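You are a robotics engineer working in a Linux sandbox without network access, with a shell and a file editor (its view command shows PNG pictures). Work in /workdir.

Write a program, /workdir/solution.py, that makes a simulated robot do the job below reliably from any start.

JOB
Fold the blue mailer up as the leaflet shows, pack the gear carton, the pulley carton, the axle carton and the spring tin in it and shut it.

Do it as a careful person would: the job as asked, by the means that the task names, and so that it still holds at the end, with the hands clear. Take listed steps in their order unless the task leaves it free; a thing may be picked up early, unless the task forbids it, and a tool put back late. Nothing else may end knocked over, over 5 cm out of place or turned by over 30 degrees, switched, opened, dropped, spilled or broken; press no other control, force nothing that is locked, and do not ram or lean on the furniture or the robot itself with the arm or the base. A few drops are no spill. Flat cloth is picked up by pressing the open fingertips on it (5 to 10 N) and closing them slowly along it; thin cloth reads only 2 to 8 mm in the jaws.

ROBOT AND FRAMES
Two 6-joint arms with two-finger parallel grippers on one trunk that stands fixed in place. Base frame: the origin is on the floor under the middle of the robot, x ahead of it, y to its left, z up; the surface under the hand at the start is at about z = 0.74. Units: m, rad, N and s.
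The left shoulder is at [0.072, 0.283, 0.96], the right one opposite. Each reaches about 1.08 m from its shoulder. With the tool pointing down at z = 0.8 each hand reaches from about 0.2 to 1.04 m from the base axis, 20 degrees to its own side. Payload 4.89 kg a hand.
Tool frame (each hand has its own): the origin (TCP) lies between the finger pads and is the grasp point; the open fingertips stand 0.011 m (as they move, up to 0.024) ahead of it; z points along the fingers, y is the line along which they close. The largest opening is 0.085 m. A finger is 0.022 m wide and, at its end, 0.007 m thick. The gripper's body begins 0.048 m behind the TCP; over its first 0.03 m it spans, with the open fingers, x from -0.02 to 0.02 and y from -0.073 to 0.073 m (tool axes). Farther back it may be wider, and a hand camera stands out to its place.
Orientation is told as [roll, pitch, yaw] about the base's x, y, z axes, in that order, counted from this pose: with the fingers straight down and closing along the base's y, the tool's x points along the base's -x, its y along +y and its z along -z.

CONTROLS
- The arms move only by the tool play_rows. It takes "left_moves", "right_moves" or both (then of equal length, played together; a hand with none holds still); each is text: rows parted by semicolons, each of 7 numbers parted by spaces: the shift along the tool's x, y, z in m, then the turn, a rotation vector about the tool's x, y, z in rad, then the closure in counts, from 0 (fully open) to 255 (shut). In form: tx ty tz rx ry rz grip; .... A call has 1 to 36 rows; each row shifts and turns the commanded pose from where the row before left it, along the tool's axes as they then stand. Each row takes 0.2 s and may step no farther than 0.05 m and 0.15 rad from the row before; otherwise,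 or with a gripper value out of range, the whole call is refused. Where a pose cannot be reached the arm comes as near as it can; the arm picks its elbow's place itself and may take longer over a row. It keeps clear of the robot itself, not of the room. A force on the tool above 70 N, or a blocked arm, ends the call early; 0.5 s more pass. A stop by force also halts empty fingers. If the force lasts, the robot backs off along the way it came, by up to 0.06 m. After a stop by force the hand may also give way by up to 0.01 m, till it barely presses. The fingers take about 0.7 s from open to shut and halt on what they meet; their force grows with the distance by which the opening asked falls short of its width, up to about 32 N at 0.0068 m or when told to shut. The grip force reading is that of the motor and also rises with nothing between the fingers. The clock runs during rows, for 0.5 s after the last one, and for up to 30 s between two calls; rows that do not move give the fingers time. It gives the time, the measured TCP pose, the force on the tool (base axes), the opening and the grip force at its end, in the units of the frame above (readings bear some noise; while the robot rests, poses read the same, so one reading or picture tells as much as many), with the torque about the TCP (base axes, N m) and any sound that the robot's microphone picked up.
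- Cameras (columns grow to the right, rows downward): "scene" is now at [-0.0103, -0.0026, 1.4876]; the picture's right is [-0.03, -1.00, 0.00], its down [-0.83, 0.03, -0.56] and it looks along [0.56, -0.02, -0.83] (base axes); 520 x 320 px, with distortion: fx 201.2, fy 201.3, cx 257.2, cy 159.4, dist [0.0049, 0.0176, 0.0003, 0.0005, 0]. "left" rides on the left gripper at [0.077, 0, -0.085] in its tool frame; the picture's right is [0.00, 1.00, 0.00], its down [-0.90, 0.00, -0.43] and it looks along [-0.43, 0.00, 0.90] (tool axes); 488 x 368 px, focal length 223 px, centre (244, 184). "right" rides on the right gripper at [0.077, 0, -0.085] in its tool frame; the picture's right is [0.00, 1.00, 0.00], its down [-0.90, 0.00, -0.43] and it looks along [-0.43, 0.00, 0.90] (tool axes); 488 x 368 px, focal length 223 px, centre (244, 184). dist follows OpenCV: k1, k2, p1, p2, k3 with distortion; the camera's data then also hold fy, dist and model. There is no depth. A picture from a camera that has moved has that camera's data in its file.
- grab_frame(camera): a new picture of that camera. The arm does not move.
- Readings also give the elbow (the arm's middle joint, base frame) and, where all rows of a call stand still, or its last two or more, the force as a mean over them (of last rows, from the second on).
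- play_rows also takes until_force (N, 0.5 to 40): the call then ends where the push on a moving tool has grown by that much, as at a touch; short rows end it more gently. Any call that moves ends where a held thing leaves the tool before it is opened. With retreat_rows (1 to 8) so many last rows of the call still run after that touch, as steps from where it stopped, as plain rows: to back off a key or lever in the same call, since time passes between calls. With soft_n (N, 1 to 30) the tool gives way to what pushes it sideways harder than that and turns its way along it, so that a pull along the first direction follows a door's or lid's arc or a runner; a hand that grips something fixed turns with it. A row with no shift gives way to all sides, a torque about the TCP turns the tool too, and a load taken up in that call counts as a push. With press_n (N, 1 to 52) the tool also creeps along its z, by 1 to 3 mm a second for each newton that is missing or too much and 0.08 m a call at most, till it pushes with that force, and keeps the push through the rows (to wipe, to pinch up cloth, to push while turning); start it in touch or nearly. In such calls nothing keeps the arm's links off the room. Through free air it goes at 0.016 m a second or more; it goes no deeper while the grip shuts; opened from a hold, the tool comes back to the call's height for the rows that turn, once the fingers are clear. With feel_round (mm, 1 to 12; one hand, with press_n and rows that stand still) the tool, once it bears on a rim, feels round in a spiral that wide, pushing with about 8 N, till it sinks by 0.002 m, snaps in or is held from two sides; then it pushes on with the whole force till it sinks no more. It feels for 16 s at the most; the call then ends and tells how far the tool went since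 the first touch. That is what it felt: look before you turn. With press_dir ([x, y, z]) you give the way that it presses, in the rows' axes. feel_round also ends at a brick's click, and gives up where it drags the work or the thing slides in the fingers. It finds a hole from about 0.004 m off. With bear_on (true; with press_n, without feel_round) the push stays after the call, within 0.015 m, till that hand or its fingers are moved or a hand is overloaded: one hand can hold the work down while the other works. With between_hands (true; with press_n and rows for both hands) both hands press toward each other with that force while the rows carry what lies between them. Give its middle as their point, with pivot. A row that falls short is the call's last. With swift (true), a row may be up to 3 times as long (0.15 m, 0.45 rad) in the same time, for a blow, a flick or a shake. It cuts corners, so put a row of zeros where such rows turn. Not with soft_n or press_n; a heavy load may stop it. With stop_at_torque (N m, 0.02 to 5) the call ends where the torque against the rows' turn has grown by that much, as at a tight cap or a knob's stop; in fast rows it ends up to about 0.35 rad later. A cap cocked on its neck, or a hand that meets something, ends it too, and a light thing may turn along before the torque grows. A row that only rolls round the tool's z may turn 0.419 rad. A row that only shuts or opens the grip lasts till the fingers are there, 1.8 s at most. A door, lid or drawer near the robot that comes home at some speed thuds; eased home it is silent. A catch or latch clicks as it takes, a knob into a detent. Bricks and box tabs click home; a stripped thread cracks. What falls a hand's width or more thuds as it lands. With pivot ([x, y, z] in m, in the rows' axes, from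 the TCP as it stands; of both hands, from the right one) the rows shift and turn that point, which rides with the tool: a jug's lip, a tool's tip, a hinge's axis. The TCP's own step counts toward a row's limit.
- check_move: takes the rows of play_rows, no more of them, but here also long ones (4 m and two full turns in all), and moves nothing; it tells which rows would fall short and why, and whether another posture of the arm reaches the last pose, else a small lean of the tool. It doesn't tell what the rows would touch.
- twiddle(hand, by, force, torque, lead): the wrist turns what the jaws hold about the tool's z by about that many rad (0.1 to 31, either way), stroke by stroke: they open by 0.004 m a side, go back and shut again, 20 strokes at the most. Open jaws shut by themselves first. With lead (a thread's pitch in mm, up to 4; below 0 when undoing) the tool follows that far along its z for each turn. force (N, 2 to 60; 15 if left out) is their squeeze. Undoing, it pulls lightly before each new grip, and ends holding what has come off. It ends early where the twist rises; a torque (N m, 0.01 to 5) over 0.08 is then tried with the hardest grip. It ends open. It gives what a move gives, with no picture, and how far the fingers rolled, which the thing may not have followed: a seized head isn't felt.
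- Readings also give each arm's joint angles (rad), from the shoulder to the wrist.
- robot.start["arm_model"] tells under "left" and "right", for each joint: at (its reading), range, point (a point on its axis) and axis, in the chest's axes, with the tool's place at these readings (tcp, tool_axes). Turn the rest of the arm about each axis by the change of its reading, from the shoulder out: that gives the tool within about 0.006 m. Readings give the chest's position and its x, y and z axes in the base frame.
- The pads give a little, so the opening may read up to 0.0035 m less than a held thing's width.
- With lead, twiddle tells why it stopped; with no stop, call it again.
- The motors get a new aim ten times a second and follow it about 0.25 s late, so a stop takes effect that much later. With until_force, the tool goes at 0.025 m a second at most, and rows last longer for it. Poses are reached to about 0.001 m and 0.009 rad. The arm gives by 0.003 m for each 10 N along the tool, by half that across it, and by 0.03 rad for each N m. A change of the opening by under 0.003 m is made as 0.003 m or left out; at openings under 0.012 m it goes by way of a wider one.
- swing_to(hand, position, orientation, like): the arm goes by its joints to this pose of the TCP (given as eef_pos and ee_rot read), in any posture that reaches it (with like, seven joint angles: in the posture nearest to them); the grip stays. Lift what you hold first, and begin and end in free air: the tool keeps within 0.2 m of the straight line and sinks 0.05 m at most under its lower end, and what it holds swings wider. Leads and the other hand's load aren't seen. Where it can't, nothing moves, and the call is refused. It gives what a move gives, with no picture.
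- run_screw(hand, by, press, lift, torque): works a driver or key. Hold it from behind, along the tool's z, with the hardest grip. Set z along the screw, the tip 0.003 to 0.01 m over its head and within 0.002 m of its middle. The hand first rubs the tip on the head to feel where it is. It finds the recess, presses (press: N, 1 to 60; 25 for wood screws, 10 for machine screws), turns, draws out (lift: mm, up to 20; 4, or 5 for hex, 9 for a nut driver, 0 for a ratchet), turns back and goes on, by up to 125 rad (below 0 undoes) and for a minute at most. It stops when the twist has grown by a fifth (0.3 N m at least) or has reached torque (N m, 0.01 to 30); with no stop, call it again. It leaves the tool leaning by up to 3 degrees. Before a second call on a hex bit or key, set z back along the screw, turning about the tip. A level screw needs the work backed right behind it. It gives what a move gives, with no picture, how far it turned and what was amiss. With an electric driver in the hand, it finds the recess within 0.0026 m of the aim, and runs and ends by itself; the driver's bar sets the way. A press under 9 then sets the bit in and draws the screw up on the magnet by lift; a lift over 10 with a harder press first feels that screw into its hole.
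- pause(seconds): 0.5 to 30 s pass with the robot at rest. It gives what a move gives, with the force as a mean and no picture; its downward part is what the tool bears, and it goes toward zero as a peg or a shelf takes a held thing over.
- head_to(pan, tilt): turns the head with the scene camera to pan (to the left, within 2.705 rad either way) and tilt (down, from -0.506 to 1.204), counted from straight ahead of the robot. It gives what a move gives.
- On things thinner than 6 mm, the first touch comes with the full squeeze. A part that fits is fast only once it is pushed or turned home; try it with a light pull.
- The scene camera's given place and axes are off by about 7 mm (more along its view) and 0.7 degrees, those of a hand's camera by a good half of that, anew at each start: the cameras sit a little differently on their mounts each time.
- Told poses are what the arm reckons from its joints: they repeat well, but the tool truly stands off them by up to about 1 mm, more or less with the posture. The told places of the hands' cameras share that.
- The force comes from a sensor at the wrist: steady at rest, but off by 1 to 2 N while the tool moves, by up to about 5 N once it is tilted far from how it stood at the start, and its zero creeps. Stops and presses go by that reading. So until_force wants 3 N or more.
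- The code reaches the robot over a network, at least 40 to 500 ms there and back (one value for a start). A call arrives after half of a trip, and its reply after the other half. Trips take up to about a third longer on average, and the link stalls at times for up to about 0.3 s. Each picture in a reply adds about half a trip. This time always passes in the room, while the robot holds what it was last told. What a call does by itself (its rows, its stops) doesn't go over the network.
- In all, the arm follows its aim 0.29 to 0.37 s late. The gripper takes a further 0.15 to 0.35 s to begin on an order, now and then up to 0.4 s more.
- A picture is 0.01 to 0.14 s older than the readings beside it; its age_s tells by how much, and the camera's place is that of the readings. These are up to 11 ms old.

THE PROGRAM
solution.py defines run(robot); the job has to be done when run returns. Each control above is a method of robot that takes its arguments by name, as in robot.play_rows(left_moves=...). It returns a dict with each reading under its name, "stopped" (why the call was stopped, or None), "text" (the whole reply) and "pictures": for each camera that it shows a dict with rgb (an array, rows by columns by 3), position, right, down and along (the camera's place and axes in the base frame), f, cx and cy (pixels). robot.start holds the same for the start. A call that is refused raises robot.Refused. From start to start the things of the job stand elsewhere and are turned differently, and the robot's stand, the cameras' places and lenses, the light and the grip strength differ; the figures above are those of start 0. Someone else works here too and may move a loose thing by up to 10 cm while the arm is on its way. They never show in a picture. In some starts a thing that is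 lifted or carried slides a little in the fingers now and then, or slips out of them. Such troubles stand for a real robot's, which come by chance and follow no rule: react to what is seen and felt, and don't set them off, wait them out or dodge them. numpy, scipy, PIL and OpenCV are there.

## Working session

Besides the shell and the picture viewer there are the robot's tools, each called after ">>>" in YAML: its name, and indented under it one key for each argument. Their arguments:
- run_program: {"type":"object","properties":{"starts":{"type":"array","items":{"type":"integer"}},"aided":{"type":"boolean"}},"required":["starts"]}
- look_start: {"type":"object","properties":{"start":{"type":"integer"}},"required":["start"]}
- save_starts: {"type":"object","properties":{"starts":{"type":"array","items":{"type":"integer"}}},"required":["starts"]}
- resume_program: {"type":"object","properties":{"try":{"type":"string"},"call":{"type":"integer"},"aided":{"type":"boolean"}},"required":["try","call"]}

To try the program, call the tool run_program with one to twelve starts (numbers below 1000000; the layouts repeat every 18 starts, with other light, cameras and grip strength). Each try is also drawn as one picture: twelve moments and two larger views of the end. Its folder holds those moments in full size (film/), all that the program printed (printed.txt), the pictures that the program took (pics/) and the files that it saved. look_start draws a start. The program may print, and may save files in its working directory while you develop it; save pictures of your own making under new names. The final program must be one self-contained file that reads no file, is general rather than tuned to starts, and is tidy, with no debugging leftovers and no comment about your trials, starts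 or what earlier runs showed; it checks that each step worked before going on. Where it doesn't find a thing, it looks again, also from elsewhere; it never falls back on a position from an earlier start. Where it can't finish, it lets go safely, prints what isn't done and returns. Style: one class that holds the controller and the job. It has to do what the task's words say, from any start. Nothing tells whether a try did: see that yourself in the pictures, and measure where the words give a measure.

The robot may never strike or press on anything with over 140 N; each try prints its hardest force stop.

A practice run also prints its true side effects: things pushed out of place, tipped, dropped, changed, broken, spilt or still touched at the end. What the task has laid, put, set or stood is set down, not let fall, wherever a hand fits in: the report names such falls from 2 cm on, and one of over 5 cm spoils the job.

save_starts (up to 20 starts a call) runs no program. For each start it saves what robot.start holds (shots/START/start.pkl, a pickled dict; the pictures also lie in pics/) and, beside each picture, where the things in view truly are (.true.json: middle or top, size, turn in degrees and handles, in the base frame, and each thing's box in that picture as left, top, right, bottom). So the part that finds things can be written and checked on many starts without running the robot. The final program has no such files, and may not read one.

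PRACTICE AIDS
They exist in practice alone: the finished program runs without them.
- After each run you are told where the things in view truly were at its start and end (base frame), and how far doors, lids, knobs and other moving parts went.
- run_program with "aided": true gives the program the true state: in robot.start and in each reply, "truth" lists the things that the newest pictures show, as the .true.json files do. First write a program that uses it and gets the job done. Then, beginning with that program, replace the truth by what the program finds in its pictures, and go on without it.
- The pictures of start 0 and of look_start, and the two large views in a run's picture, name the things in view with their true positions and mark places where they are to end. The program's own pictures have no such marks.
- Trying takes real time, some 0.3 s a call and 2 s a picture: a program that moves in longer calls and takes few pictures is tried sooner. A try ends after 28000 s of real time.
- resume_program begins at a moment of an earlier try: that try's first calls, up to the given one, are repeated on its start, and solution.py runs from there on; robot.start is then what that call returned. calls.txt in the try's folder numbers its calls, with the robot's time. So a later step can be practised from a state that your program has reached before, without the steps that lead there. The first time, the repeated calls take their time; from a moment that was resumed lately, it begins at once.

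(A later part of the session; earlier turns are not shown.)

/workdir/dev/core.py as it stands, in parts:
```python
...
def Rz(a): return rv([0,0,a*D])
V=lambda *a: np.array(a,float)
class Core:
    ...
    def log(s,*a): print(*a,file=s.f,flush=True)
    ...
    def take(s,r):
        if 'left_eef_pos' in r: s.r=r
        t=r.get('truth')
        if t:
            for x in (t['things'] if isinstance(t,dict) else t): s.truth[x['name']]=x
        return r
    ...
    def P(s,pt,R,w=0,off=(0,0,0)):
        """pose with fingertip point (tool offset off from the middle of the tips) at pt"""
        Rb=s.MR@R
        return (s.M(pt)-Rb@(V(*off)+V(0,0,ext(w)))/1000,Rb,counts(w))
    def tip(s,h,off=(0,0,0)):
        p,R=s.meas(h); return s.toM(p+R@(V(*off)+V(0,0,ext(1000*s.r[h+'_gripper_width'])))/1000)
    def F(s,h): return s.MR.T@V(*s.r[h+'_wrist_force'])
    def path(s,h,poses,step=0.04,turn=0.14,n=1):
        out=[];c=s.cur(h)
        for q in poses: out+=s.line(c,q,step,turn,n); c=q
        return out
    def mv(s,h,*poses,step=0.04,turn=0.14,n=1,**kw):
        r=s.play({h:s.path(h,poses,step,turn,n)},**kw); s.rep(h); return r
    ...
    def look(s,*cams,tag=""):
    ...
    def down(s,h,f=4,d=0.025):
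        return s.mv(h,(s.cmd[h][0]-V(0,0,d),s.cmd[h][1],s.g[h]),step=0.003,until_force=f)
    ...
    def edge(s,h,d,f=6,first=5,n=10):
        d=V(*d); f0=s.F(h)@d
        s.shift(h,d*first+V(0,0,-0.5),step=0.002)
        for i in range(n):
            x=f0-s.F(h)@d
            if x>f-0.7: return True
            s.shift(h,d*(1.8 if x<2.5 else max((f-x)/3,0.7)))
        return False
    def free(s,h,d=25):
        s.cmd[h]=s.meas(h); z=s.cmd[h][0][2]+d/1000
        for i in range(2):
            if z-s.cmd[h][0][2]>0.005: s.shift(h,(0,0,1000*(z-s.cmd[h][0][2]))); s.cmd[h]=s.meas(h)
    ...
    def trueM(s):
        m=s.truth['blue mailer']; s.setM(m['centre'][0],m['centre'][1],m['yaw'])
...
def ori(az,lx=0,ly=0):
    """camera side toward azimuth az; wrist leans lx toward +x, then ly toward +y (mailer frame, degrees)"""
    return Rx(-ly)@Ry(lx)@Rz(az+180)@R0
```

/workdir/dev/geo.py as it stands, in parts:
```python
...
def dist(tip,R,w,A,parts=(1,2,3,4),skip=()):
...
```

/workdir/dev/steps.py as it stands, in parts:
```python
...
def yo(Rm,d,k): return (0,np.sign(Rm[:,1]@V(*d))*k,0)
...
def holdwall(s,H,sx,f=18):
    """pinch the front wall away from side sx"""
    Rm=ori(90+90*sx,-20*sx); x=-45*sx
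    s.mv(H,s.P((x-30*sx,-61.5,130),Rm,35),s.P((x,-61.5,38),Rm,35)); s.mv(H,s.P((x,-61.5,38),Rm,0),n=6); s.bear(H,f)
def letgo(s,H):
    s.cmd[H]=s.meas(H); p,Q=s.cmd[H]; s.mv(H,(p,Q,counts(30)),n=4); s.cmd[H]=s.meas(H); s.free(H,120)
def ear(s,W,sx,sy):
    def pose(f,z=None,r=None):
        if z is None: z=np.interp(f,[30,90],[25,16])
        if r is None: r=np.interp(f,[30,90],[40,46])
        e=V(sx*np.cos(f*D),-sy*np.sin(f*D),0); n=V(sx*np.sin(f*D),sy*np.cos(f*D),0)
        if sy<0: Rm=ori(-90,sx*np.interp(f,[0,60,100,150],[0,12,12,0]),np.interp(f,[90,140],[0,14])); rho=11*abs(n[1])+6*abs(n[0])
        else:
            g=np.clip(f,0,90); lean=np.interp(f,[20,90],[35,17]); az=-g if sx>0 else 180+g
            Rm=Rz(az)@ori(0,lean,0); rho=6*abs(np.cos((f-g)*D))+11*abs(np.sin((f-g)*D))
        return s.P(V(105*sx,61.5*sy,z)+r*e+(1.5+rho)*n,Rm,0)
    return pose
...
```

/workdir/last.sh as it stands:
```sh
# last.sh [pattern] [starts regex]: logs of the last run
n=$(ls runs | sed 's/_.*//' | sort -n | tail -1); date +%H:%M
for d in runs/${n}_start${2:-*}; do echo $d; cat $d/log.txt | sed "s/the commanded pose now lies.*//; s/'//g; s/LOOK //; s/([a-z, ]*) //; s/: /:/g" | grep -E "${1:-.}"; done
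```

```bash
cd /workdir; sh last.sh | cut -c1-150 | grep -v '^#2[4-9] r\|^#3[0-3] r' | tail -n +16
```

```text
#11 r -119.8 209.0 81.1 e 0.3 2.0 0.9 F -1.0 6.3 0.9 w0 o -2 -2 45
#12 28 {l:25.6, bw:13.1} @1 -1 2 y-53 t0
#13 r -120.8 237.3 0.0 e -0.1 0.4 -0.3 F -0.5 0.4 0.6 w0 o -2 -2 44
#14 rest {l:3.3} @1 -1 3 y-53 t0
#15 r -119.8 235.5 -0.3 e 0.0 0.9 -0.1 F -0.7 1.5 1.1 w0 o -2 -2 44
#16 r -119.5 234.9 -0.2 e -0.3 1.8 -0.0 F -1.7 5.4 0.5 w0 o -2 -2 44
rc 166.1652459301666
#17 r -119.4 198.5 93.2 e 0.3 0.7 -0.3 F 0.1 3.7 -0.3 w0 o -1 -2 44
#18 40 {llw:3.9, l:28.7, bw:18.0} @1 -1 2 y-53 t0
#19 r -119.3 132.8 143.3 e -0.4 0.4 -0.9 F -1.0 1.8 -1.3 w0 o -2 -1 44
#20 66 {llw:4.6, l:36.5, bw:42.3} @1 -1 2 y-53 t0
#21 r -120.0 -50.4 102.7 e -1.1 0.8 0.1 F -0.8 0.8 -0.1 w0 o -1 -2 45
#22 140 {llw:6.0, l:28.8, bw:121.1} @1 -1 2 y-53 t0
#23 r -148.8 125.2 269.3 e 0.0 0.2 -0.7 F 0.2 0.4 0.0 w0 o -1 -1 45
#27* r -86.6 -134.8 -0.5 e -1.6 0.7 0.0 F -1.0 0.1 -0.3 w0 o -0 -2 45
edge [ -86.335  -123.7589   -0.4642]
#33 39 {fw:33.0, bw:67.0, l:16.4} @-1 4 2 y-52 t0
#34 r -86.9 -134.5 0.7 e -1.9 1.0 -0.3 F -0.6 0.1 -0.2 w0 o -1 -0 44
#35 rest {fw:12.9, bw:67.0, l:16.4} @-1 4 2 y-52 t0
#36 r -86.5 -107.1 39.8 e -1.5 -0.8 0.6 F -0.6 -7.4 2.6 w0 o -1 0 44
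#37 50 {fw:55.8, bw:66.8, l:16.4} @-1 6 1 y-52 t0
#38 r -86.7 -69.0 52.0 e -1.6 -0.4 -0.8 F -1.1 -3.5 0.1 w0 o -1 0 44
#39 r -71.9 -22.0 28.7 e -1.8 -4.0 11.2 F -2.5 -21.6 28.4 w0 o -0 1 43
#40 160 {lfe:-51.0, fw:154.3, bw:66.8, l:16.4, rfe:-51.0} @-0 6 1 y-52 t0
#41 r -86.1 -104.7 109.7 e -1.0 0.8 -0.3 F -0.2 0.0 -0.2 w0 o -1 0 44
#42 free {lfe:-23.3, fw:90.3, bw:66.8, l:16.3} @-0 6 2 y-52 t0
#43 r -70.6 92.8 41.6 e -0.5 -0.1 -0.7 F -3.5 -0.2 -0.6 w0 o -1 -0 44
#44 in {bw:66.8, lfe:-23.3, l:16.3, fw:90.3} @-1 -1 2 y-52 t0
#45 r -70.8 46.0 47.4 e -0.7 -0.2 -0.5 F -2.4 2.5 -0.5 w0 o -1 0 44
#46 115 {bw:114.3, lfe:-23.3, l:15.8, fw:90.3} @-1 -1 2 y-52 t0
#47 r -70.2 24.3 30.9 e -0.3 5.9 12.4 F 0.3 10.6 26.4 w0 o -0 -0 44
#49 160 {lbe:-37.6, bw:150.5, lfe:-23.3, l:3.4, fw:88.3} @-1 -1 1 y-52 t0
#50 r -69.6 149.6 290.2 e 0.5 -0.4 0.2 F 0.3 -0.6 0.4 w0 o -1 1 44
#52 free {lbe:-17.1, lfe:-23.3, bw:91.3, fw:88.2, l:13.5} @-1 -1 2 y-52 t0
#53 r 229.0 -81.5 199.1 e -1.1 -1.5 -0.9 F -0.6 -0.1 0.2 w0 o -1 -0 44
#54 walls {lbe:-17.1, lfe:-23.3, bw:91.3, fw:88.2, rfe:-23.3} @0 0 2 y-52 t0
#55 r 119.5 -101.2 24.7 e -1.2 -0.6 -0.3 F -0.3 -0.3 0.5 w0 o -1 -1 44
#56 ear0 {rfe:-23.3, lbe:-17.1, lfe:-23.3, fw:88.2} @0 0 1 y-52 t0
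#57 r 111.2 -16.4 15.3 e -1.3 -0.9 -0.7 F 0.4 0.1 0.8 w0 o -2 -0 44
#58 90 {rfe:98.0, lbe:-17.1, lfe:-23.3, rbe:-17.1} @-0 3 2 y-51 t0
#59 r 69.3 -28.4 15.9 e -1.1 -0.4 -0.1 F -0.0 0.1 -0.3 w0 o -2 0 43
#60 153 {rfe:156.0, fw:85.6, lbe:-17.1, lfe:-23.3, bw:79.4} @-0 3 2 y-51 t0
#61 r 142.0 -21.4 99.7 e -1.0 -1.5 -0.4 F 0.0 0.4 -0.3 w0 o -1 -0 44
#62 free {lbe:-17.1, lfe:-23.3, rfe:92.0} @-0 3 2 y-51 t0
#63 r 122.7 98.6 24.0 e -1.0 -0.8 -1.0 F -1.3 0.8 0.1 w0 o -1 -1 43
#64 ear0 {rbe:-9.5, lbe:-17.1, lfe:-23.3} @-0 3 2 y-51 t0
#65 r 111.3 14.7 15.9 e -1.2 -0.9 -0.1 F 1.4 0.3 0.3 w0 o -1 -1 43
#66 90 {rbe:98.3, rfe:98.1, lbe:-17.1, lfe:-23.2} @-1 2 2 y-51 t0
#67 r 69.6 27.5 15.9 e -0.8 -0.7 -0.1 F 1.0 -1.0 0.1 w0 o -2 -1 43
#68 153 {rbe:146.8, rfe:92.0, bw:88.8, lbe:-17.1, lfe:-23.2} @-1 2 2 y-51 t0
#69 r 138.4 16.9 99.5 e -0.7 -0.6 -0.5 F 1.2 0.1 -0.6 w0 o -1 -0 44
#70 free {lbe:-17.0, lfe:-23.2, rbe:86.5, rfe:74.1} @-1 2 2 y-51 t0
   ! stopped in row 3 (left hand):the held thing left the tool; the commanded pose is now the measured one
#71* l -175.2 -1.0 66.6 e 0.0 0.0 0.0 F 0.4 -0.1 -0.2 w69 o 1 -0 0
#72 l -175.6 -1.1 124.8 e -0.3 -0.1 -0.2 F 0.6 0.1 0.5 w69 o 1 0 0
#73 l -230.3 -80.2 200.3 e -0.4 -0.3 0.3 F 0.9 0.7 0.0 w0 o 1 -0 -0
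#74 mid {rbe:86.5, rfe:74.1, l:13.7, bw:87.7, fw:85.7} @0 0 1 y-51 t0
#75 r 148.6 -60.0 200.1 e -1.3 -0.1 0.1 F -0.8 -0.2 -0.1 w0 o 1 0 0
#76 r 43.4 -61.8 37.6 e -1.5 -0.4 -0.5 F -0.6 0.5 0.4 w36 o 1 0 0
#77 r 43.7 -62.7 38.6 e -1.2 -1.2 0.6 F -0.7 0.4 -0.1 w3 o 1 0 0
#78 r 44.0 -61.7 37.3 e -0.9 -0.2 -0.7 F -4.3 -2.9 18.3 w3 o 1 0 0
#79 held {fw:90.6, rfe:74.2, rbe:86.4, bw:86.5, l:13.7, lfe:-23.2} @2 -0 2 y-51 t0
#80 l -120.8 -101.0 25.4 e -0.2 -0.5 0.4 F 0.2 0.1 0.3 w0 o -4 -3 20
#81 ear0 {lfe:-23.2, fw:90.7, rfe:74.2, rbe:86.4, bw:86.5, l:13.7} @0 0 2 y-51 t0
#82 l -113.2 -16.2 16.7 e -0.7 -0.6 0.7 F -1.1 -0.6 -0.5 w0 o -3 -3 19
#83 90 {lfe:94.8, fw:90.5, rfe:74.2, lbe:-17.0, rbe:86.4} @0 0 2 y-52 t0
#84 l -70.4 -29.0 16.5 e 0.1 -0.9 0.5 F -0.1 1.3 0.6 w0 o -3 -1 18
#85 153 {lfe:154.1, fw:90.3, rfe:74.2, bw:78.7, lbe:-17.0, rbe:86.4} @0 0 2 y-52 t0
#86 l -143.3 -20.7 100.8 e -0.3 -0.8 0.8 F 0.1 -0.5 0.3 w0 o -1 -1 17
#87 free {fw:90.3, rfe:74.2, lfe:90.8, rbe:86.4, lbe:-17.0} @0 0 2 y-52 t0
#88 l -123.9 98.8 25.4 e -0.2 -0.5 0.4 F -0.1 -0.0 1.7 w0 o -3 -1 19
#89 ear0 {lbe:-13.5, fw:90.3, rfe:74.2, rbe:86.4, lfe:90.8} @0 0 2 y-52 t0
#90 l -112.3 15.1 16.6 e 0.2 -0.4 0.6 F -0.3 0.4 0.7 w0 o -2 -1 18
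#91 90 {lbe:98.2, lfe:90.8, fw:90.2, rfe:74.2, rbe:86.4} @1 1 2 y-52 t0
#92 l -70.1 27.3 17.1 e 0.2 -0.8 1.1 F -0.8 -0.2 0.6 w0 o -2 -2 19
#93 153 {lbe:148.5, fw:90.2, lfe:90.8, rfe:74.2, bw:87.4, l:12.9, rbe:86.4} @1 1 2 y-52 t0
#94 l -138.9 17.2 100.2 e 0.2 -0.4 0.2 F 0.8 -0.3 0.5 w0 o -2 -1 18
#95 free {fw:90.2, rfe:74.2, lbe:87.4, lfe:73.1, rbe:86.4, bw:86.7} @1 1 2 y-52 t0
#96 l -248.8 -5.6 8.1 e 0.2 -0.6 1.1 F -0.0 -0.2 0.5 w0 o -2 -1 18
#97* l -248.9 -5.5 -0.5 e 0.0 -0.5 0.0 F 0.5 -0.4 0.7 w0 o -2 -1 17
#98 l -245.2 -5.1 -0.6 e -1.1 -0.1 0.4 F -5.0 -0.7 3.9 w0 o -1 -1 17
edge [-239.6615   -5.0884   -0.6164]
#99 l -233.9 -5.3 41.2 e -1.3 -0.3 -0.3 F -4.6 1.2 0.9 w0 o -1 -1 17
#100 20 {liw:13.3, fw:90.2, rfe:74.2, lwt:13.7, low:5.9, rbe:86.4, lfe:73.1, bw:86.7, lbe:87.4} @0 0 2 y-52 t0
#101 l -221.4 -5.3 61.9 e 0.6 -0.3 -0.8 F -0.2 0.3 0.0 w0 o -1 -1 17
#102 31 {fw:90.2, rfe:74.2, rbe:86.4, lfe:73.2, lbe:87.4} @0 0 2 y-52 t0
#103 l -246.8 -5.5 0.0 e 0.3 -0.5 -0.0 F 0.5 0.1 1.0 w0 o -2 -1 18
#104 rest {fw:90.2, rfe:74.2, rbe:86.4, bw:86.7, lfe:73.2, l:13.0} @0 0 2 y-52 t0
#105 l -245.0 -5.3 -0.7 e -0.3 -0.3 -0.2 F -1.3 0.5 0.7 w0 o -1 -1 18
#106 l -244.6 -5.3 -0.7 e -1.6 -0.3 -0.2 F -6.7 0.2 1.6 w0 o -0 -1 18
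#107 l -210.3 -5.1 77.5 e 0.6 -0.1 0.3 F -0.3 0.2 -0.2 w0 o 0 -1 17
#108 40 {fw:90.1, rfe:74.2, lwt:3.6, rbe:86.4, lfe:73.5, lbe:87.4} @0 0 2 y-52 t0
#109 l -168.9 -5.7 107.6 e 0.1 -0.6 -0.3 F -0.6 -0.1 0.3 w0 o -0 -1 17
#110 64 {fw:90.1, rfe:74.2, rbe:86.4, lfe:73.5, lbe:87.4, lwt:3.6} @0 0 2 y-52 t0
#111 l -103.5 -5.4 104.4 e 0.5 -0.3 -0.7 F -0.2 -0.1 1.0 w0 o -0 -1 18
#112 95 {fw:90.1, rfe:74.3, lfe:73.5, lbe:87.4, rbe:86.4, l:13.0, bw:86.7} @0 0 2 y-52 t0
#113 l -186.1 -5.8 46.5 e 0.9 -0.8 -0.5 F -0.3 -0.5 0.9 w0 o -1 -1 18
#114 in {fw:90.1, lwt:3.6, rfe:74.3, lfe:73.5, lbe:87.4, rbe:86.4} @0 0 2 y-52 t0
#115 l -115.3 -5.9 87.4 e 0.9 -0.9 0.4 F -0.5 -0.8 0.7 w0 o -1 -1 16
#116 up {fw:90.1, rfe:74.3, lfe:73.5, lbe:87.4, rbe:86.4, lwt:3.6} @0 0 2 y-52 t0
#117 l -107.3 -5.7 82.7 e 0.7 -0.7 -0.3 F -0.4 -0.5 0.7 w28 o 0 -1 18
#118 (120, 76, 30, 28) {fw:90.1, rfe:74.3, lfe:73.5, lbe:87.3, rbe:86.4, lwt:3.6} @0 0 2 y-52 t0
#119 l -96.2 -5.9 77.3 e 0.4 -0.8 0.1 F -0.2 -0.5 1.0 w45 o 0 -1 16
#120 (116, 66, 30, 45) {fw:90.1, lfe:73.5, rfe:74.3, lbe:87.3, rbe:86.4, lwt:3.6, l:13.0} @0 0 2 y-52 t0
#121 l -83.7 -5.4 69.0 e 0.8 -0.4 -0.4 F 0.1 -0.6 0.8 w58 o -1 -1 16
#122 (109.5, 55, 30, 58) {fw:90.1, lfe:73.5, lbe:87.3, rfe:74.3, rbe:86.4, lwt:3.6, l:13.0} @0 0 2 y-52 t0
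#123 l -82.4 -5.8 54.5 e 1.1 -0.8 -0.4 F 0.3 -0.5 0.4 w54 o -1 -1 18
#124 (109.5, 48, 15, 54) {fw:90.1, lfe:73.5, lbe:87.3, rfe:74.3, lwt:3.6, rbe:86.4, l:13.0, bw:85.5} @0 0 2 y-52 t0
#125 l -85.6 -5.9 35.5 e 0.9 -0.8 -0.5 F 0.5 -0.3 0.5 w46 o 0 -1 17
#126 (109.5, 36, 0, 46) {lfe:69.1, lbe:87.3, fw:90.1, rfe:74.3, lwt:3.6, bw:84.7, rbe:86.4} @0 0 2 y-52 t0
#127 l -93.6 -5.3 26.0 e 0.8 -0.2 -0.1 F 0.3 -0.2 0.5 w31 o 0 -0 17
#128 (109.5, 26, 0, 30) {lfe:68.6, lbe:87.3, fw:90.1, rfe:74.3, lwt:3.6, rbe:86.4, bw:84.7} @0 0 2 y-52 t0
#129 l -99.7 -5.6 25.7 e 1.2 -0.6 -0.3 F 0.3 0.3 0.0 w17 o -0 -1 18
#130 (109.5, 26, 0, 17) {lfe:69.3, lbe:87.1, fw:90.1, rfe:74.3, lwt:3.6, rbe:86.4} @0 0 2 y-52 t0
#131 l -103.2 -5.2 26.2 e 1.2 -0.2 0.2 F 0.3 -0.1 -0.1 w0 o -0 -1 18
#132 pinch {lfe:73.1, lbe:86.9, fw:90.0, rfe:74.3, lwt:3.6, rbe:86.4} @0 0 2 y-52 t0
#133 l -103.7 -5.6 26.1 e 0.7 -0.6 0.1 F 0.4 -0.2 0.5 w30 o 0 -1 18
#134 l -103.9 -5.1 109.8 e 0.6 -0.1 -0.2 F 0.4 -0.0 0.0 w30 o -0 -0 16
#135 free {fw:90.1, rfe:74.3, lfe:73.1, lbe:86.8, rbe:86.4, l:13.0, bw:83.4} @0 0 2 y-52 t0
#136 r 42.7 -61.8 30.7 e -0.6 -0.6 -7.0 F -0.8 0.3 0.1 w30 o 1 -0 0
#137 r 42.4 -62.2 150.4 e -0.3 -0.4 -0.2 F -1.4 0.7 -0.6 w30 o 0 -1 0
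#139  {lfe:73.1, lbe:86.8, l:13.0, fw:90.0, lwt:3.6, rfe:74.3} @0 0 1 y-52 t0
```

```bash
cd /workdir
python3 - <<'E'
s=open('dev/steps.py').read()
i=s.index('def ear(s')
new='''def tilt_lid(s,W,a0,a1,sx=1):
    def at(a,w,d=70): return s.P((sx*(125+(d-70)*0.18),61.5-d*np.sin(a*D),64.5+d*np.cos(a*D)),ori(90-90*sx,10*sx,-a),w)
    s.mv(W,at(a0,70,190),at(a0,70)); s.mv(W,at(a0,0),n=6); s.look(W,tag='pinched')
    s.mv(W,*[at(a,0) for a in np.linspace(a0,a1,7)[1:]],*[at(a1,0)]*15,at(a1+8,0)); s.look(W,tag='tilted')
    s.mv(W,at(a1+8,50),n=5); s.mv(W,at(a1+8,50,140)); s.look(W,tag='free')
def ear(s,W,sx,sy):
    def pose(f,z=None,r=None):
        if z is None: z=np.interp(f,[30,90],[25,16])
        if r is None: r=np.interp(f,[30,90],[40,45])
        e=V(sx*np.cos(f*D),-sy*np.sin(f*D),0); n=V(sx*np.sin(f*D),sy*np.cos(f*D),0)
        if sy<0: Rm=ori(-90,sx*np.interp(f,[0,60,100,150],[0,12,12,5]),np.interp(f,[100,145],[0,10])); rho=11*abs(n[1])+6*abs(n[0])
        else:
            g=np.clip(f,0,90); lean=np.interp(f,[20,90],[25,10]); az=-g if sx>0 else 180+g
            Rm=Rz(az)@ori(0,lean,0); rho=6*abs(np.cos((f-g)*D))+11*abs(np.sin((f-g)*D))
        return s.P(V(105*sx,61.5*sy,z)+r*e+(1.5+rho)*n,Rm,0)
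    return pose
def ears(s,W,sx,top=153):
    for sy in (1,-1):
        p=ear(s,W,sx,sy)
        if sy<0: s.mv(W,p(-50,110),p(-50))
        else: s.mv(W,p(20,120,110),p(20,70,100),p(-10,45,85),p(-35,28,70),p(-45))
        s.look(W,tag='ear0')
        s.mv(W,*[p(f) for f in np.linspace(-20,top+(4 if sy>0 else 0),16)],step=0.01); s.take(s.robot.pause(seconds=6)); s.look(W,tag=top)
        s.mv(W,p(130),p(110),p(90),p(75),p(60,30,50),p(55,100,55)); s.look(W,tag='free')
def chain(A,S,d,off=1.5):
    u=lambda a: V(np.cos(a*D),np.sin(a*D))
    return V(108,1.5)+63.3*u(A)+6.9*u(A+S/2)+d*u(A+S)+off*u(A+S-90)
def side(s,W,sx,Y=0):
    RR=ori(-90); n=V(-sx,0,0)
    def at(q,k=5.5,u=0,w=0): return s.P((sx*q[0],Y,q[1]-u),RR,w,yo(RR,n,k+w/2))
    s.mv(W,at((243.5,100)),at((243.5,7)))
    s.down(W); z0=s.tip(W)[2]; s.edge(W,n,f=6)
    t=s.tip(W,yo(RR,n,5.5)); s.log('edge',t); dx=V(sx*t[0]-237.5,z0)
    s.mv(W,*[at(chain(A,S,59.3)+dx-V(1.7,0.5)) for A,S in ((1,2),(2,5),(3,9),(3,14),(3,20),(3,27),(3,34),(3,42),(3,50))]); s.take(s.robot.pause(seconds=6)); s.look(W,tag='S50')
    s.mv(W,*[at(chain(3,S,59.3)+dx) for S in (40,30,20)],at((243,24)),at((245,4)),step=0.01); s.look(W,tag='rest')
    dx=V(0,0)
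    s.mv(W,*[at(chain(A,S,59.3),11.5,20) for A,S in ((0,21),(3,27),(6,35),(10,43),(14,51),(18,59),(22,68))],step=0.01); s.look(W,tag='22,68')
    s.mv(W,*[at(chain(A,70,49),11.5,9.5) for A in (30,40,50)],*[at(chain(A,72,38)) for A in (60,70,80,86,91)],step=0.01); s.look(W,tag='91,72')
    for w in (10,20,30,40,50,58): s.mv(W,at(chain(89,75,38),5.5,0,w),n=4)
    s.look(W,tag='open')
    for S in (90,105,120,132,144,154,163,171):
        q=chain(90,S,np.interp(S,[90,110],[36,38])); w=110+np.interp(S,[90,120],[5,0])-q[0]
        s.mv(W,at(q,0,0,w),n=5); s.look(W,tag=(S,round(w)))
    s.mv(W,at((104.5,26),0),n=8); s.look(W,tag='pinch'); s.take(s.robot.pause(seconds=3))
    s.mv(W,s.P((sx*104.5,Y,26),RR,30),n=5); s.mv(W,s.P((sx*104.5,Y,110),RR,30)); s.look(W,tag='free')
'''
open('dev/steps.py','w').write(s[:i]+new)
E
cat > dev/e6.py <<'E'
def run(robot):
    s=Core(robot); s.look(R,'scene'); s.trueM()
    s.mv(R,s.P((150,100,300),ori(0))); tilt_lid(s,R,10,-30); s.trueM()
    ears(s,R,1); s.trueM()
    s.free(L,120); s.mv(L,s.P((-230,-20,200),ori(180))); s.look(L,tag='mid'); s.trueM()
    s.mv(R,s.P((150,-60,200),ori(0,20))); holdwall(s,R,-1); s.look(L,tag='held'); s.trueM()
    ears(s,L,-1); s.trueM(); side(s,L,-1); letgo(s,R); s.look(L,'scene')
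E
cat dev/core.py dev/steps.py dev/e6.py > solution.py; grep -n "" runs/026_start10/calls.txt | sed -n 52,60p | cut -c1-100
```

```text
52:52 109.0 s grab_frame
53:53 113.1 s play_rows
54:54 113.3 s grab_frame
55:55 113.7 s grab_frame
56:56 118.6 s play_rows
57:57 118.8 s grab_frame
58:58 121.2 s play_rows
59:59 121.4 s grab_frame
60:60 125.7 s play_rows
```

>>> resume_program:
  try: "026_start10"
  call: 55
  aided: true

```text
start 10: the program ran to its end; ended at 294 s after 95 calls; force stops 0; side effects: none; picture: runs/027_start10/film.png
truly, at the start (base frame, m): blue mailer middle [0.585, -0.127, 0.741], turned -53.0 degrees; gear carton middle [0.314, -0.01, 0.749], turned 73.0 degrees; blue mailer inside top [0.589, -0.124, 0.743], turned -53.0 degrees; pulley carton middle [0.357, 0.105, 0.749], turned -82.0 degrees; axle carton middle [0.559, 0.129, 0.748], turned -146.0 degrees; spring tin middle [0.44, 0.225, 0.749], turned -146.0 degrees; blue mailer front wall middle [0.512, -0.183, 0.741], turned to 0.0 degrees (shut 90.0, open 0.0); blue mailer right front ear middle [0.593, -0.288, 0.741], turned to -0.0 degrees (shut 90.0, open 0.0); blue mailer left front ear middle [0.432, -0.077, 0.741], turned to -0.0 degrees (shut 90.0, open 0.0); blue mailer right outer wall middle [0.671, -0.238, 0.741], turned to 0.0 degrees (shut 90.0, open 0.0); blue mailer left outer wall middle [0.5, -0.016, 0.741], turned to 0.0 degrees (shut 90.0, open 0.0); blue mailer back wall middle [0.659, -0.07, 0.741], turned to -0.0 degrees (shut 90.0, open 0.0); blue mailer left lid wing middle [0.66, 0.081, 0.741], turned to 0.0 degrees (shut 90.0, open 0.0); blue mailer right wall top middle [0.692, -0.266, 0.741], turned to 0.0 degrees (shut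 90.0, open 0.0); blue mailer left wall top middle [0.479, 0.012, 0.741], turned to 0.0 degrees (shut 90.0, open 0.0); blue mailer left back ear middle [0.578, 0.034, 0.741], turned to 0.0 degrees (shut 90.0, open 0.0)
truly, at the end (base frame, m): blue mailer middle [0.594, -0.116, 0.741], turned -49.0 degrees; gear carton middle [0.314, -0.01, 0.749], turned 73.0 degrees; blue mailer inside top [0.597, -0.113, 0.743], turned -49.0 degrees; pulley carton middle [0.357, 0.105, 0.749], turned -82.0 degrees; axle carton middle [0.622, 0.078, 0.748], turned -144.0 degrees; spring tin middle [0.44, 0.225, 0.749], turned -146.0 degrees; blue mailer left inner wall middle [0.514, -0.025, 0.815], turned to 66.5 degrees (shut 90.0, open 0.0); blue mailer left lid wing middle [0.576, 0.012, 0.867], turned to 63.2 degrees (shut 90.0, open 0.0); blue mailer left wall top middle [0.497, -0.006, 0.796], turned to 29.5 degrees (shut 90.0, open 0.0); blue mailer left back ear middle [0.555, -0.008, 0.777], turned to 86.7 degrees (shut 90.0, open 0.0); blue mailer left front ear middle [0.499, -0.059, 0.772], turned to 90.1 degrees (shut 90.0, open 0.0); blue mailer left outer wall middle [0.51, -0.02, 0.767], turned to 53.3 degrees (shut 90.0, open 0.0); blue mailer lid middle [0.662, -0.056, 0.861], turned to -0.4 degrees (shut 90.0, open 0.0); blue mailer front wall middle [0.547, -0.156, 0.773], turned to 89.3 degrees (shut 90.0, open 0.0); blue mailer right front ear middle [0.635, -0.215, 0.772], turned to 96.3 degrees (shut 90.0, open 0.0); blue mailer back wall middle [0.645, -0.07, 0.772], turned to 76.3 degrees (shut 90.0, open 0.0)
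truly, parts that move: blue mailer front wall turns from 90 (shut) to 0 (open) degrees: 0 at the start, 0 to 154.3 on the way, 89.3 at the end; blue mailer right front ear turns from 90 (shut) to 0 (open) degrees: -0 at the start, -51 to 163.4 on the way, 96.3 at the end; blue mailer left front ear turns from 90 (shut) to 0 (open) degrees: -0 at the start, -51 to 152.7 on the way, 90.1 at the end; blue mailer right outer wall turns from 90 (shut) to 0 (open) degrees: 0 at the start, 0 to 0.4 on the way, 0.3 at the end; blue mailer left outer wall turns from 90 (shut) to 0 (open) degrees: 0 at the start, -3.7 to 91 on the way, 53.3 at the end; blue mailer back wall turns from 90 (shut) to 0 (open) degrees: -0 at the start, -1.6 to 150.5 on the way, 76.3 at the end; blue mailer left lid wing turns from 90 (shut) to 0 (open) degrees: 0 at the start, -0.5 to 65.1 on the way, 63.2 at the end; blue mailer right wall top turns from 90 (shut) to 0 (open) degrees: 0 at the start, 0 to 0.8 on the way, 0.7 at the end
```

```bash
cd /workdir; sh last.sh | cut -c1-160
```

```text
17:58
runs/027_start10
#2  {lbe:-17.1, lfe:-23.3, bw:91.3, fw:88.2, l:13.5} @589 -124 2 y-52 t0
#3 r 149.7 99.7 299.0 e -0.3 -0.5 -1.0 F -0.5 0.3 0.1 w0 o -2 -0 44
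#4 r 124.5 50.3 131.9 e -0.5 0.9 -1.4 F 0.8 0.2 0.0 w69 o -2 -1 45
#5 r 124.2 50.8 132.2 e -0.8 1.2 -1.3 F -2.6 1.2 -1.2 w3 o -1 -1 44
#6 pinched {low:-3.7, lbe:-17.1, lfe:-23.3, rbe:-17.1, l:11.7} @0 0 5 y-52 t0
#7 r 124.6 89.5 128.7 e -0.5 1.5 -0.6 F -4.1 2.3 -1.9 w3 o -1 -1 44
#8 tilted {low:-2.9, lbe:-17.1, lfe:-23.3, rbe:-17.1, l:-13.6} @0 -3 5 y-52 t0
#9 r 124.7 88.5 129.3 e -0.2 0.7 -0.2 F -2.4 0.1 -0.4 w50 o -1 -1 44
#10 r 137.3 114.9 193.8 e -0.3 0.9 -0.6 F -2.4 -0.6 -1.0 w50 o -0 -2 44
#11 free {lfe:-23.3, lbe:-17.1, l:-2.6, rbe:-17.1} @0 -3 2 y-52 t0
#12 r 124.9 100.6 25.5 e 1.5 1.2 0.4 F 3.0 1.6 2.3 w0 o -7 -2 43
#13 ear0 {rbe:15.0, rlw:52.7, lfe:-23.3, lbe:-17.1} @-4 8 2 y-50 t0
#14 r 68.4 32.3 15.2 e -0.7 1.1 -0.8 F 1.2 -0.7 0.3 w0 o -4 -2 44
#15 153 {rbe:141.9, bw:87.7, lbe:-17.0, lfe:-23.2, rfe:-23.2, rlw:23.9} @-4 8 2 y-50 t0
#16 r 142.2 22.2 98.8 e -0.6 1.4 -1.2 F 0.2 -0.1 0.3 w0 o -6 -3 46
#17 free {rlw:23.9, lbe:-17.0, lfe:-23.2, rbe:83.5, rfe:-23.2} @-4 8 2 y-50 t0
#18 r 120.8 -99.3 23.3 e 0.2 1.2 -1.7 F -0.5 0.3 0.2 w0 o -2 -4 44
#19 ear0 {rfe:-23.2, lbe:-16.9, lfe:-23.2, fw:88.2} @-4 8 2 y-50 t0
#20 r 71.3 -27.0 14.7 e -0.1 1.4 -1.2 F -1.3 1.1 -0.3 w0 o -1 -3 44
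#21 153 {rfe:163.0, rbe:83.5, fw:84.6, lbe:-16.9, lfe:-23.2} @-4 9 2 y-49 t0
#22 r 146.6 -22.7 99.2 e -0.3 0.9 -0.8 F -0.8 -0.0 -0.9 w0 o -2 -3 43
#23 free {lbe:-16.9, lfe:-23.2, rfe:96.4, rlw:23.9, rbe:83.5} @-4 9 2 y-49 t0
   ! stopped in row 3 (left hand):the held thing left the tool; the commanded pose is now the measured one
#24* l -173.8 -0.3 88.8 e 0.0 0.0 0.0 F 0.8 0.1 0.5 w75 o 0 0 -0
#25 l -173.8 -0.3 125.4 e 0.0 0.0 -0.1 F -0.2 0.2 0.6 w75 o -0 -1 0
#26 l -230.7 -20.1 200.8 e -0.7 -0.2 0.8 F 0.2 -0.2 0.5 w0 o 0 0 -0
#27 mid {rfe:96.4, rlw:23.9, rbe:83.5, fw:84.2, bw:86.5} @0 0 1 y-49 t0
#28 r 150.2 -58.6 198.7 e 0.4 1.4 -1.3 F -1.0 0.9 -0.5 w0 o 0 -0 1
#29 r 44.3 -60.5 37.3 e -0.5 0.9 -0.8 F -1.3 0.7 -0.2 w36 o 0 0 1
#30 r 44.7 -60.9 37.1 e -0.1 0.5 -0.9 F -1.2 0.8 -0.1 w3 o 0 -0 1
#31 r 44.7 -60.6 37.0 e -0.1 0.9 -1.0 F -4.2 -2.3 16.9 w3 o 0 0 1
#32 held {fw:90.2, rfe:96.3, rbe:83.4, bw:84.9, rlw:23.9} @1 1 2 y-49 t0
#33 l -124.5 98.7 24.9 e -0.7 -0.6 -0.1 F 0.2 0.4 1.0 w0 o -5 -2 19
#34 ear0 {lbe:-16.9, fw:90.2, rfe:96.3, rbe:83.4, bw:84.9} @0 0 2 y-49 t0
#35 l -69.9 30.6 15.8 e -0.9 -0.5 -0.2 F 0.0 -1.5 0.7 w0 o -1 -1 18
#36 153 {lbe:147.1, fw:89.9, rfe:96.3, bw:66.1, llw:64.0, lfe:-23.2, rbe:83.4} @1 1 2 y-49 t0
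#37 l -143.0 20.6 100.0 e -0.3 -0.1 0.0 F -0.1 -0.9 -0.1 w0 o -1 -1 17
#38 free {fw:89.9, rfe:96.3, llw:64.0, lbe:86.7, rbe:83.4, lfe:-23.2} @1 2 2 y-49 t0
#39 l -120.8 -100.8 25.0 e -0.1 -0.1 0.0 F 0.5 0.6 1.0 w0 o -1 -1 18
#40 ear0 {lfe:-23.2, fw:89.9, rfe:96.3, rbe:83.4, bw:67.0} @1 2 2 y-49 t0
#41 l -72.2 -28.5 15.8 e -0.9 0.0 -0.2 F -0.3 0.5 -0.3 w0 o -2 -1 18
#42 153 {lfe:152.7, fw:89.8, rfe:96.3, lbe:86.7, rbe:83.4, bw:67.0, llw:64.0} @1 2 2 y-49 t0
#43 l -147.4 -24.0 99.4 e -0.3 -0.4 -0.5 F 0.0 -0.6 0.3 w0 o -1 -1 18
#44 free {fw:89.8, rfe:96.3, lfe:90.1, lbe:86.7, rbe:83.4, llw:64.0} @1 2 2 y-49 t0
#45 l -249.7 -0.2 6.9 e -0.6 -0.2 -0.1 F 0.2 0.6 0.5 w0 o -2 -1 18
#46* l -249.6 -0.4 -0.6 e -0.5 -0.4 0.0 F 0.2 -0.1 0.8 w0 o -1 -0 17
#47 l -245.2 -0.1 -0.4 e -1.0 -0.1 0.7 F -4.0 -0.3 3.6 w0 o -0 -0 16
#48 l -245.1 -0.0 -0.4 e -1.6 -0.0 0.7 F -4.5 0.2 4.1 w0 o -1 -0 17
#49 l -244.7 -0.0 -0.4 e -1.9 -0.0 0.7 F -7.9 -0.4 4.9 w0 o -0 -0 17
edge [-239.2456   -0.0208   -0.459 ]
#50 l -221.3 -0.1 53.8 e -1.3 -0.1 0.4 F -4.3 0.2 1.4 w0 o -0 -1 17
#51 S50 {liw:19.5, fw:89.7, rfe:96.3, lwt:30.3, rbe:83.4, lfe:90.1, lbe:86.7} @0 0 1 y-49 t0
#52 l -251.1 -0.1 3.9 e -0.6 -0.1 -0.1 F -0.5 0.5 0.7 w0 o -0 -1 17
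#53 rest {liw:6.6, fw:89.7, rfe:96.3, lwt:12.7, rbe:83.4, bw:67.0, lfe:90.1} @0 0 2 y-49 t0
#54 l -183.8 -0.4 69.6 e -0.2 -0.4 -0.6 F -2.2 -0.3 0.7 w0 o 0 -1 17
#55 22,68 {liw:21.0, fw:89.7, rfe:96.3, lwt:52.0, low:17.7, lfe:90.1, lbe:86.7, llw:64.0, rbe:83.4} @0 0 2 y-49 t0
#56 l -72.2 -0.2 83.2 e 0.2 -0.2 0.4 F -0.7 0.4 2.6 w0 o 0 -0 16
#57 91,72 {liw:19.3, lwt:54.0, fw:89.7, rfe:96.3, low:86.8, lbe:95.0, lfe:90.1, llw:64.0, rbe:83.4} @0 0 1 y-49 t0
#58 l -79.6 -0.2 82.7 e -0.2 -0.2 0.5 F 1.5 0.0 3.3 w11 o 1 -1 17
#59 l -84.2 -0.2 82.8 e 0.1 -0.3 0.6 F 0.8 -1.1 2.5 w20 o -0 -1 18
#60 l -88.9 -0.3 82.6 e 0.4 -0.3 0.4 F 0.4 -1.0 2.5 w30 o -0 -0 16
#61 l -93.3 -0.3 82.4 e 1.0 -0.3 0.1 F 0.7 -0.4 2.5 w41 o -0 -1 17
#62 l -98.9 -0.4 82.3 e 0.5 -0.3 0.0 F 1.0 -1.0 2.2 w50 o 1 -0 16
#63 l -102.0 -0.5 82.7 e 1.3 -0.5 0.1 F 1.0 -0.1 3.2 w59 o 0 -1 17
#64 open {lwt:51.5, liw:18.7, fw:89.7, rfe:96.3, low:89.7, lfe:90.1, lbe:99.1, llw:64.0, rbe:83.3} @0 0 1 y-49 t0
#65 l -90.2 -0.1 72.2 e 0.7 -0.2 0.9 F -0.0 0.6 4.6 w48 o 0 -0 16
#66 (90, 48) {liw:35.2, lwt:48.1, fw:89.6, rfe:96.3, low:90.4, lfe:90.1, lbe:100.9, llw:64.0, rbe:83.3} @0 0 1 y-49 t0
#67 l -87.3 -0.2 63.0 e 1.7 -0.2 2.1 F 1.2 -0.3 7.4 w47 o 0 -0 16
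#68 (105, 47) {liw:58.3, lwt:38.6, low:90.4, fw:89.6, rfe:96.3, lfe:90.1, lbe:99.0, llw:64.0, rbe:83.3} @0 0 1 y-49 t0
#69 l -88.5 -0.1 55.9 e 0.7 -0.2 5.1 F -2.9 -0.1 13.4 w44 o -0 -0 19
#70 (120, 42) {lwt:18.6, liw:92.6, low:90.7, lfe:100.6, fw:89.4, rfe:96.3, lbe:93.7, llw:64.0, rbe:83.3} @0 0 1 y-49 t0
#71 l -89.4 -0.2 53.3 e 1.6 -0.2 9.5 F -2.6 -2.4 23.3 w42 o 0 1 19
#72 (132, 38) {lwt:17.9, liw:98.6, low:90.7, lfe:100.8, fw:89.4, lbe:92.3, rfe:96.3, llw:64.0, rbe:83.3} @0 0 1 y-49 t0
#73 l -90.3 -0.1 52.7 e 3.4 -0.1 14.8 F -3.1 -2.8 34.2 w39 o 0 1 18
#74 (144, 32) {lwt:15.9, liw:103.0, low:90.9, lfe:109.2, fw:89.3, lbe:92.4, rfe:96.3, llw:64.0, rbe:83.3} @0 0 1 y-49 t0
#75 l -92.1 -0.0 52.6 e 3.8 -0.1 19.2 F -5.5 -1.3 44.3 w34 o 1 1 18
#76 (154, 27) {lwt:17.4, liw:104.2, low:91.0, lfe:111.8, fw:89.3, lbe:92.6, rfe:96.3, llw:64.0, rbe:83.3, bw:70.9} @0 0 1 y-49 t0
#77 l -93.7 0.1 52.5 e 5.1 0.0 22.1 F -3.9 -3.6 49.0 w30 o 3 0 18
#78 (163, 21) {lwt:17.0, liw:106.7, low:90.8, lfe:105.6, fw:89.5, lbe:92.0, rfe:96.3, llw:64.0, rbe:83.3} @0 0 1 y-49 t0
#79 l -95.2 0.1 51.5 e 5.9 0.0 22.8 F -1.1 -2.1 49.2 w29 o 3 -0 18
#80 (171, 16) {lwt:18.7, liw:108.2, low:89.6, lfe:90.1, lbe:89.6, fw:89.5, rfe:96.3, llw:64.0, rbe:83.3} @0 0 1 y-49 t0
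#81 l -95.7 0.0 49.7 e 7.9 -0.0 23.1 F 2.7 -3.8 50.0 w28 o 2 0 18
#82 pinch {lwt:21.8, liw:108.5, low:89.4, lfe:90.1, lbe:89.4, fw:89.4, rfe:96.3, llw:64.0, rbe:83.3, bw:73.3} @0 0 1 y-49 t0
#83 l -95.8 0.5 39.0 e 7.8 0.5 12.7 F 8.6 -0.9 25.6 w32 o -1 1 19
#84 l -103.2 -0.5 109.1 e 1.3 -0.5 -1.0 F -0.2 0.1 0.3 w30 o -3 1 18
#85 free {fw:89.4, liw:66.5, rfe:96.3, llw:63.3, lwt:29.5, lbe:86.7, lfe:90.1, low:53.4, rbe:83.3} @-2 1 2 y-49 t0
#86 r 42.7 -63.1 30.2 e 0.1 -1.3 -7.0 F -0.9 0.1 -0.2 w30 o 0 1 1
#87 r 43.3 -62.7 150.4 e 0.5 0.3 0.2 F -1.2 0.4 -0.1 w30 o 0 0 0
#89  {liw:66.5, llw:63.2, lwt:29.5, lbe:86.7, lfe:90.1, low:53.3, fw:89.3, rfe:96.3, bw:76.3} @-1 -0 1 y-49 t0
```

```bash
cd /workdir
cat > tmp/g3.py <<'E'
import sys; sys.path.insert(0,'dev')
from core import *; from geo import *
C=np.array([(a*x,b*y,-u) for x,y,u in ((11,5.5,0),(7.5,12,9.5),(11,5.5,30),(7.5,12,30)) for a in (1,-1) for b in (1,-1)])
def sup(R,n): return (-(C@R.T)@n).max()
for sy in (1,-1):
 for az in ((0,-30,-60,-90) if sy>0 else (-90,-60,-30)):
  row=[]
  for f in (-40,0,30,60,90,120,153):
    best=[]
    for lx in (0,8,16,24,32,38):
      for ly in ((-24,-16,-8,0,8) if sy>0 else (-8,0,8,16)):
        R=ori(az,lx,ly); e=V(np.cos(f*D),-sy*np.sin(f*D),0); n=V(np.sin(f*D),sy*np.cos(f*D),0)
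        if R[:,2]@n>0.02 and f>100: continue
        t=V(105,61.5*sy,np.interp(f,[30,90],[25,16]))+np.interp(f,[30,90],[40,45])*e+n*(1.5+sup(R,n))
        k='rbe' if sy>0 else 'rfe'
        d=min(min(dist(t,R,0,dict(bw=90,fw=90,l=l,**{'rbe':90,'rfe':-20,k:f}),skip=(k,'row','b','rwt','riw')),10+2*dist(t,R,0,dict(bw=90,fw=90,l=l,**{'rbe':90,'rfe':-20,k:f}),parts=(2,3,4))) for l in (-8,10))
        best.append((min(d,16)-0.08*np.hypot(lx,ly),round(d),lx,ly))
    row.append('%d:%s'%(f,max(best)[1:]))
  print(sy,az,*row)
E
time python3 tmp/g3.py
```

```text
1 0 -40:(12, 38, 0) 0:(22, 38, 0) 30:(18, 32, -16) 60:(17, 38, 0) 90:(12, 38, 0) 120:(4, 0, -24) 153:(0, 0, 0)
1 -30 -40:(0, 0, 0) 0:(19, 38, -8) 30:(18, 32, -16) 60:(18, 16, -24) 90:(16, 24, -16) 120:(13, 38, -16) 153:(0, 0, 0)
1 -60 -40:(0, 0, 0) 0:(12, 38, -24) 30:(19, 32, -16) 60:(19, 0, -24) 90:(18, 0, -16) 120:(19, 16, -16) 153:(12, 0, -24)
1 -90 -40:(16, 38, 8) 0:(6, 38, -24) 30:(15, 38, -24) 60:(18, 0, -24) 90:(23, 0, -16) 120:(25, 0, -16) 153:(23, 0, -24)
-1 -90 -40:(17, 0, 0) 0:(17, 8, 0) 30:(19, 8, 0) 60:(17, 0, 8) 90:(13, 8, -8) 120:(13, 24, -8) 153:(10, 0, 0)
-1 -60 -40:(22, 0, 0) 0:(19, 8, 0) 30:(18, 8, 0) 60:(19, 8, 0) 90:(16, 24, 0) 120:(8, 8, 0) 153:(7, 16, 8)
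-1 -30 -40:(17, 0, 0) 0:(22, 0, 0) 30:(18, 8, 0) 60:(16, 8, 0) 90:(16, 32, -8) 120:(9, 24, -8) 153:(5, 16, 8)
real	0m18.496s
user	0m18.550s
sys	0m0.060s
```

```bash
cd /workdir; python3 - <<'E'
s=open('dev/steps.py').read()
i=s.index('def tilt_lid(s'); j=s.index('def chain(')
new='''CORN=np.array([(a*x,b*y,-u) for x,y,u in ((11,5.5,0),(7.5,12,9.5),(11,5.5,30),(7.5,12,30)) for a in (1,-1) for b in (1,-1)])
def sup(R,n): return (-(CORN@R.T)@n).max()
def tilt_lid(s,W,a0,a1,sx=1):
    def at(a,w,d=70,k=0): return s.P((sx*(125+(d-70)*0.18),61.5-d*np.sin(a*D),64.5+d*np.cos(a*D)),ori(90-90*sx,10*sx,-a+k),w)
    s.mv(W,at(a0,70,190),at(a0,70)); s.mv(W,at(a0,0),n=6); s.look(W,tag='pinched')
    s.mv(W,at(a0,0,k=8),*[at(a,0,k=14) for a in np.linspace(a0,a1,7)[1:]],*[at(a1,0,k=14)]*15,at(a1+9,0)); s.look(W,'scene',tag='tilted')
    s.mv(W,at(a1+9,50),n=5); s.mv(W,at(a1+9,50,140)); s.look(W,tag='free')
def earpose(sx,sy,f,out=0,r=None):
    I=np.interp
    z=I(f,[0,100],[34,16]); r=r or I(f,[30,90],[41,45])
    e=V(sx*np.cos(f*D),-sy*np.sin(f*D),0); n=V(sx*np.sin(f*D),sy*np.cos(f*D),0)
    if sy<0: az,lx,ly=-90,I(f,[0,90,150],[10,14,5]),I(f,[100,145],[0,9])
    else: az,lx,ly=I(f,[0,30,60,90],[0,-30,-60,-90]),I(f,[0,30,60,90],[38,33,16,6]),I(f,[0,30,60,90],[0,-14,-22,-16])
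    Rm=ori(az if sx>0 else 180-az,sx*lx,ly)
    return V(105*sx,61.5*sy,z)+r*e+(1.5+sup(Rm,n))*n-out*Rm[:,2],Rm
def ears(s,W,sx,top=152):
    for sy in (1,-1):
        p=lambda *a,**k: s.P(*earpose(sx,sy,*a,**k))
        s.mv(W,*([s.P((sx*235,105,200),ori(90-90*sx,20*sx))] if sy>0 else []),p(-42,100),p(-42))
        s.look(W,tag='ear0')
        s.mv(W,*[p(f) for f in np.linspace(-20,top,16)],step=0.01); s.take(s.robot.pause(seconds=6)); s.look(W,tag=top)
        s.mv(W,p(130),p(110),p(90),p(72),p(72,90)); s.look(W,tag='free')
'''
s=s[:i]+new+s[j:]
s=s.replace("s.mv(W,at(q,0,0,w),n=5); s.look(W,tag=(S,round(w)))","s.mv(W,at(q,0,0,w),n=5); s.look(W,tag=(S,round(w)))\n        if s.F(W)[2]>20: break")
open('dev/steps.py','w').write(s)
s=open('dev/e6.py').read().replace('10,-30','10,-22').replace("s.mv(L,s.P((-230,-20,200),ori(180)))","s.mv(L,s.P((-235,0,200),ori(180,-15)))")
open('dev/e6.py','w').write(s)
E
cat dev/core.py dev/steps.py dev/e6.py > solution.py; cat > tmp/g4.py <<'E'
import sys; sys.path.insert(0,'dev'); sys.path.insert(0,'.')
from solution import *; from geo import *
for sy in (1,-1):
  for l in (-15,0,10):
    k='rbe' if sy>0 else 'rfe'; o=[]
    for f,out in [(-42,100),(-42,70),(-42,40),(-42,20)]+[(f,0) for f in (-42,-20,0,15,30,45,60,75,90,120,152)]+[(72,30),(72,60),(72,90)]:
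        t,R=earpose(1,sy,f,out); A=dict(bw=90,fw=90,l=l,**{'rbe':90,'rfe':-20,k:max(f,-20) if not out or f<0 else 90})
        o.append('%.0f'%min(dist(t,R,0,A,skip=(k,'row','b','rwt','riw')),10+dist(t,R,0,A,parts=(2,3,4))))
    print(sy,l,*o)
E
python3 tmp/g4.py
```

```text
1 -15 32 23 8 6 5 16 23 25 32 31 27 24 20 20 20 39 53 59
1 0 44 31 16 8 6 20 24 21 24 22 27 24 20 20 20 39 48 56
1 10 52 39 22 11 6 20 27 22 19 15 21 22 20 20 12 27 38 45
-1 -15 82 55 36 31 25 21 26 23 23 20 18 20 12 9 13 33 40 60
-1 0 82 55 36 31 25 21 26 23 23 20 18 20 12 9 12 33 40 60
-1 10 82 55 36 31 25 21 26 23 23 20 18 20 12 8 0 31 35 43
```

```bash
cd /workdir; sed -i 's/p(-42,100),p(-42))/p(-36,100),p(-36))/' dev/steps.py; cat dev/core.py dev/steps.py dev/e6.py > solution.py
```

```text
(no output)
```

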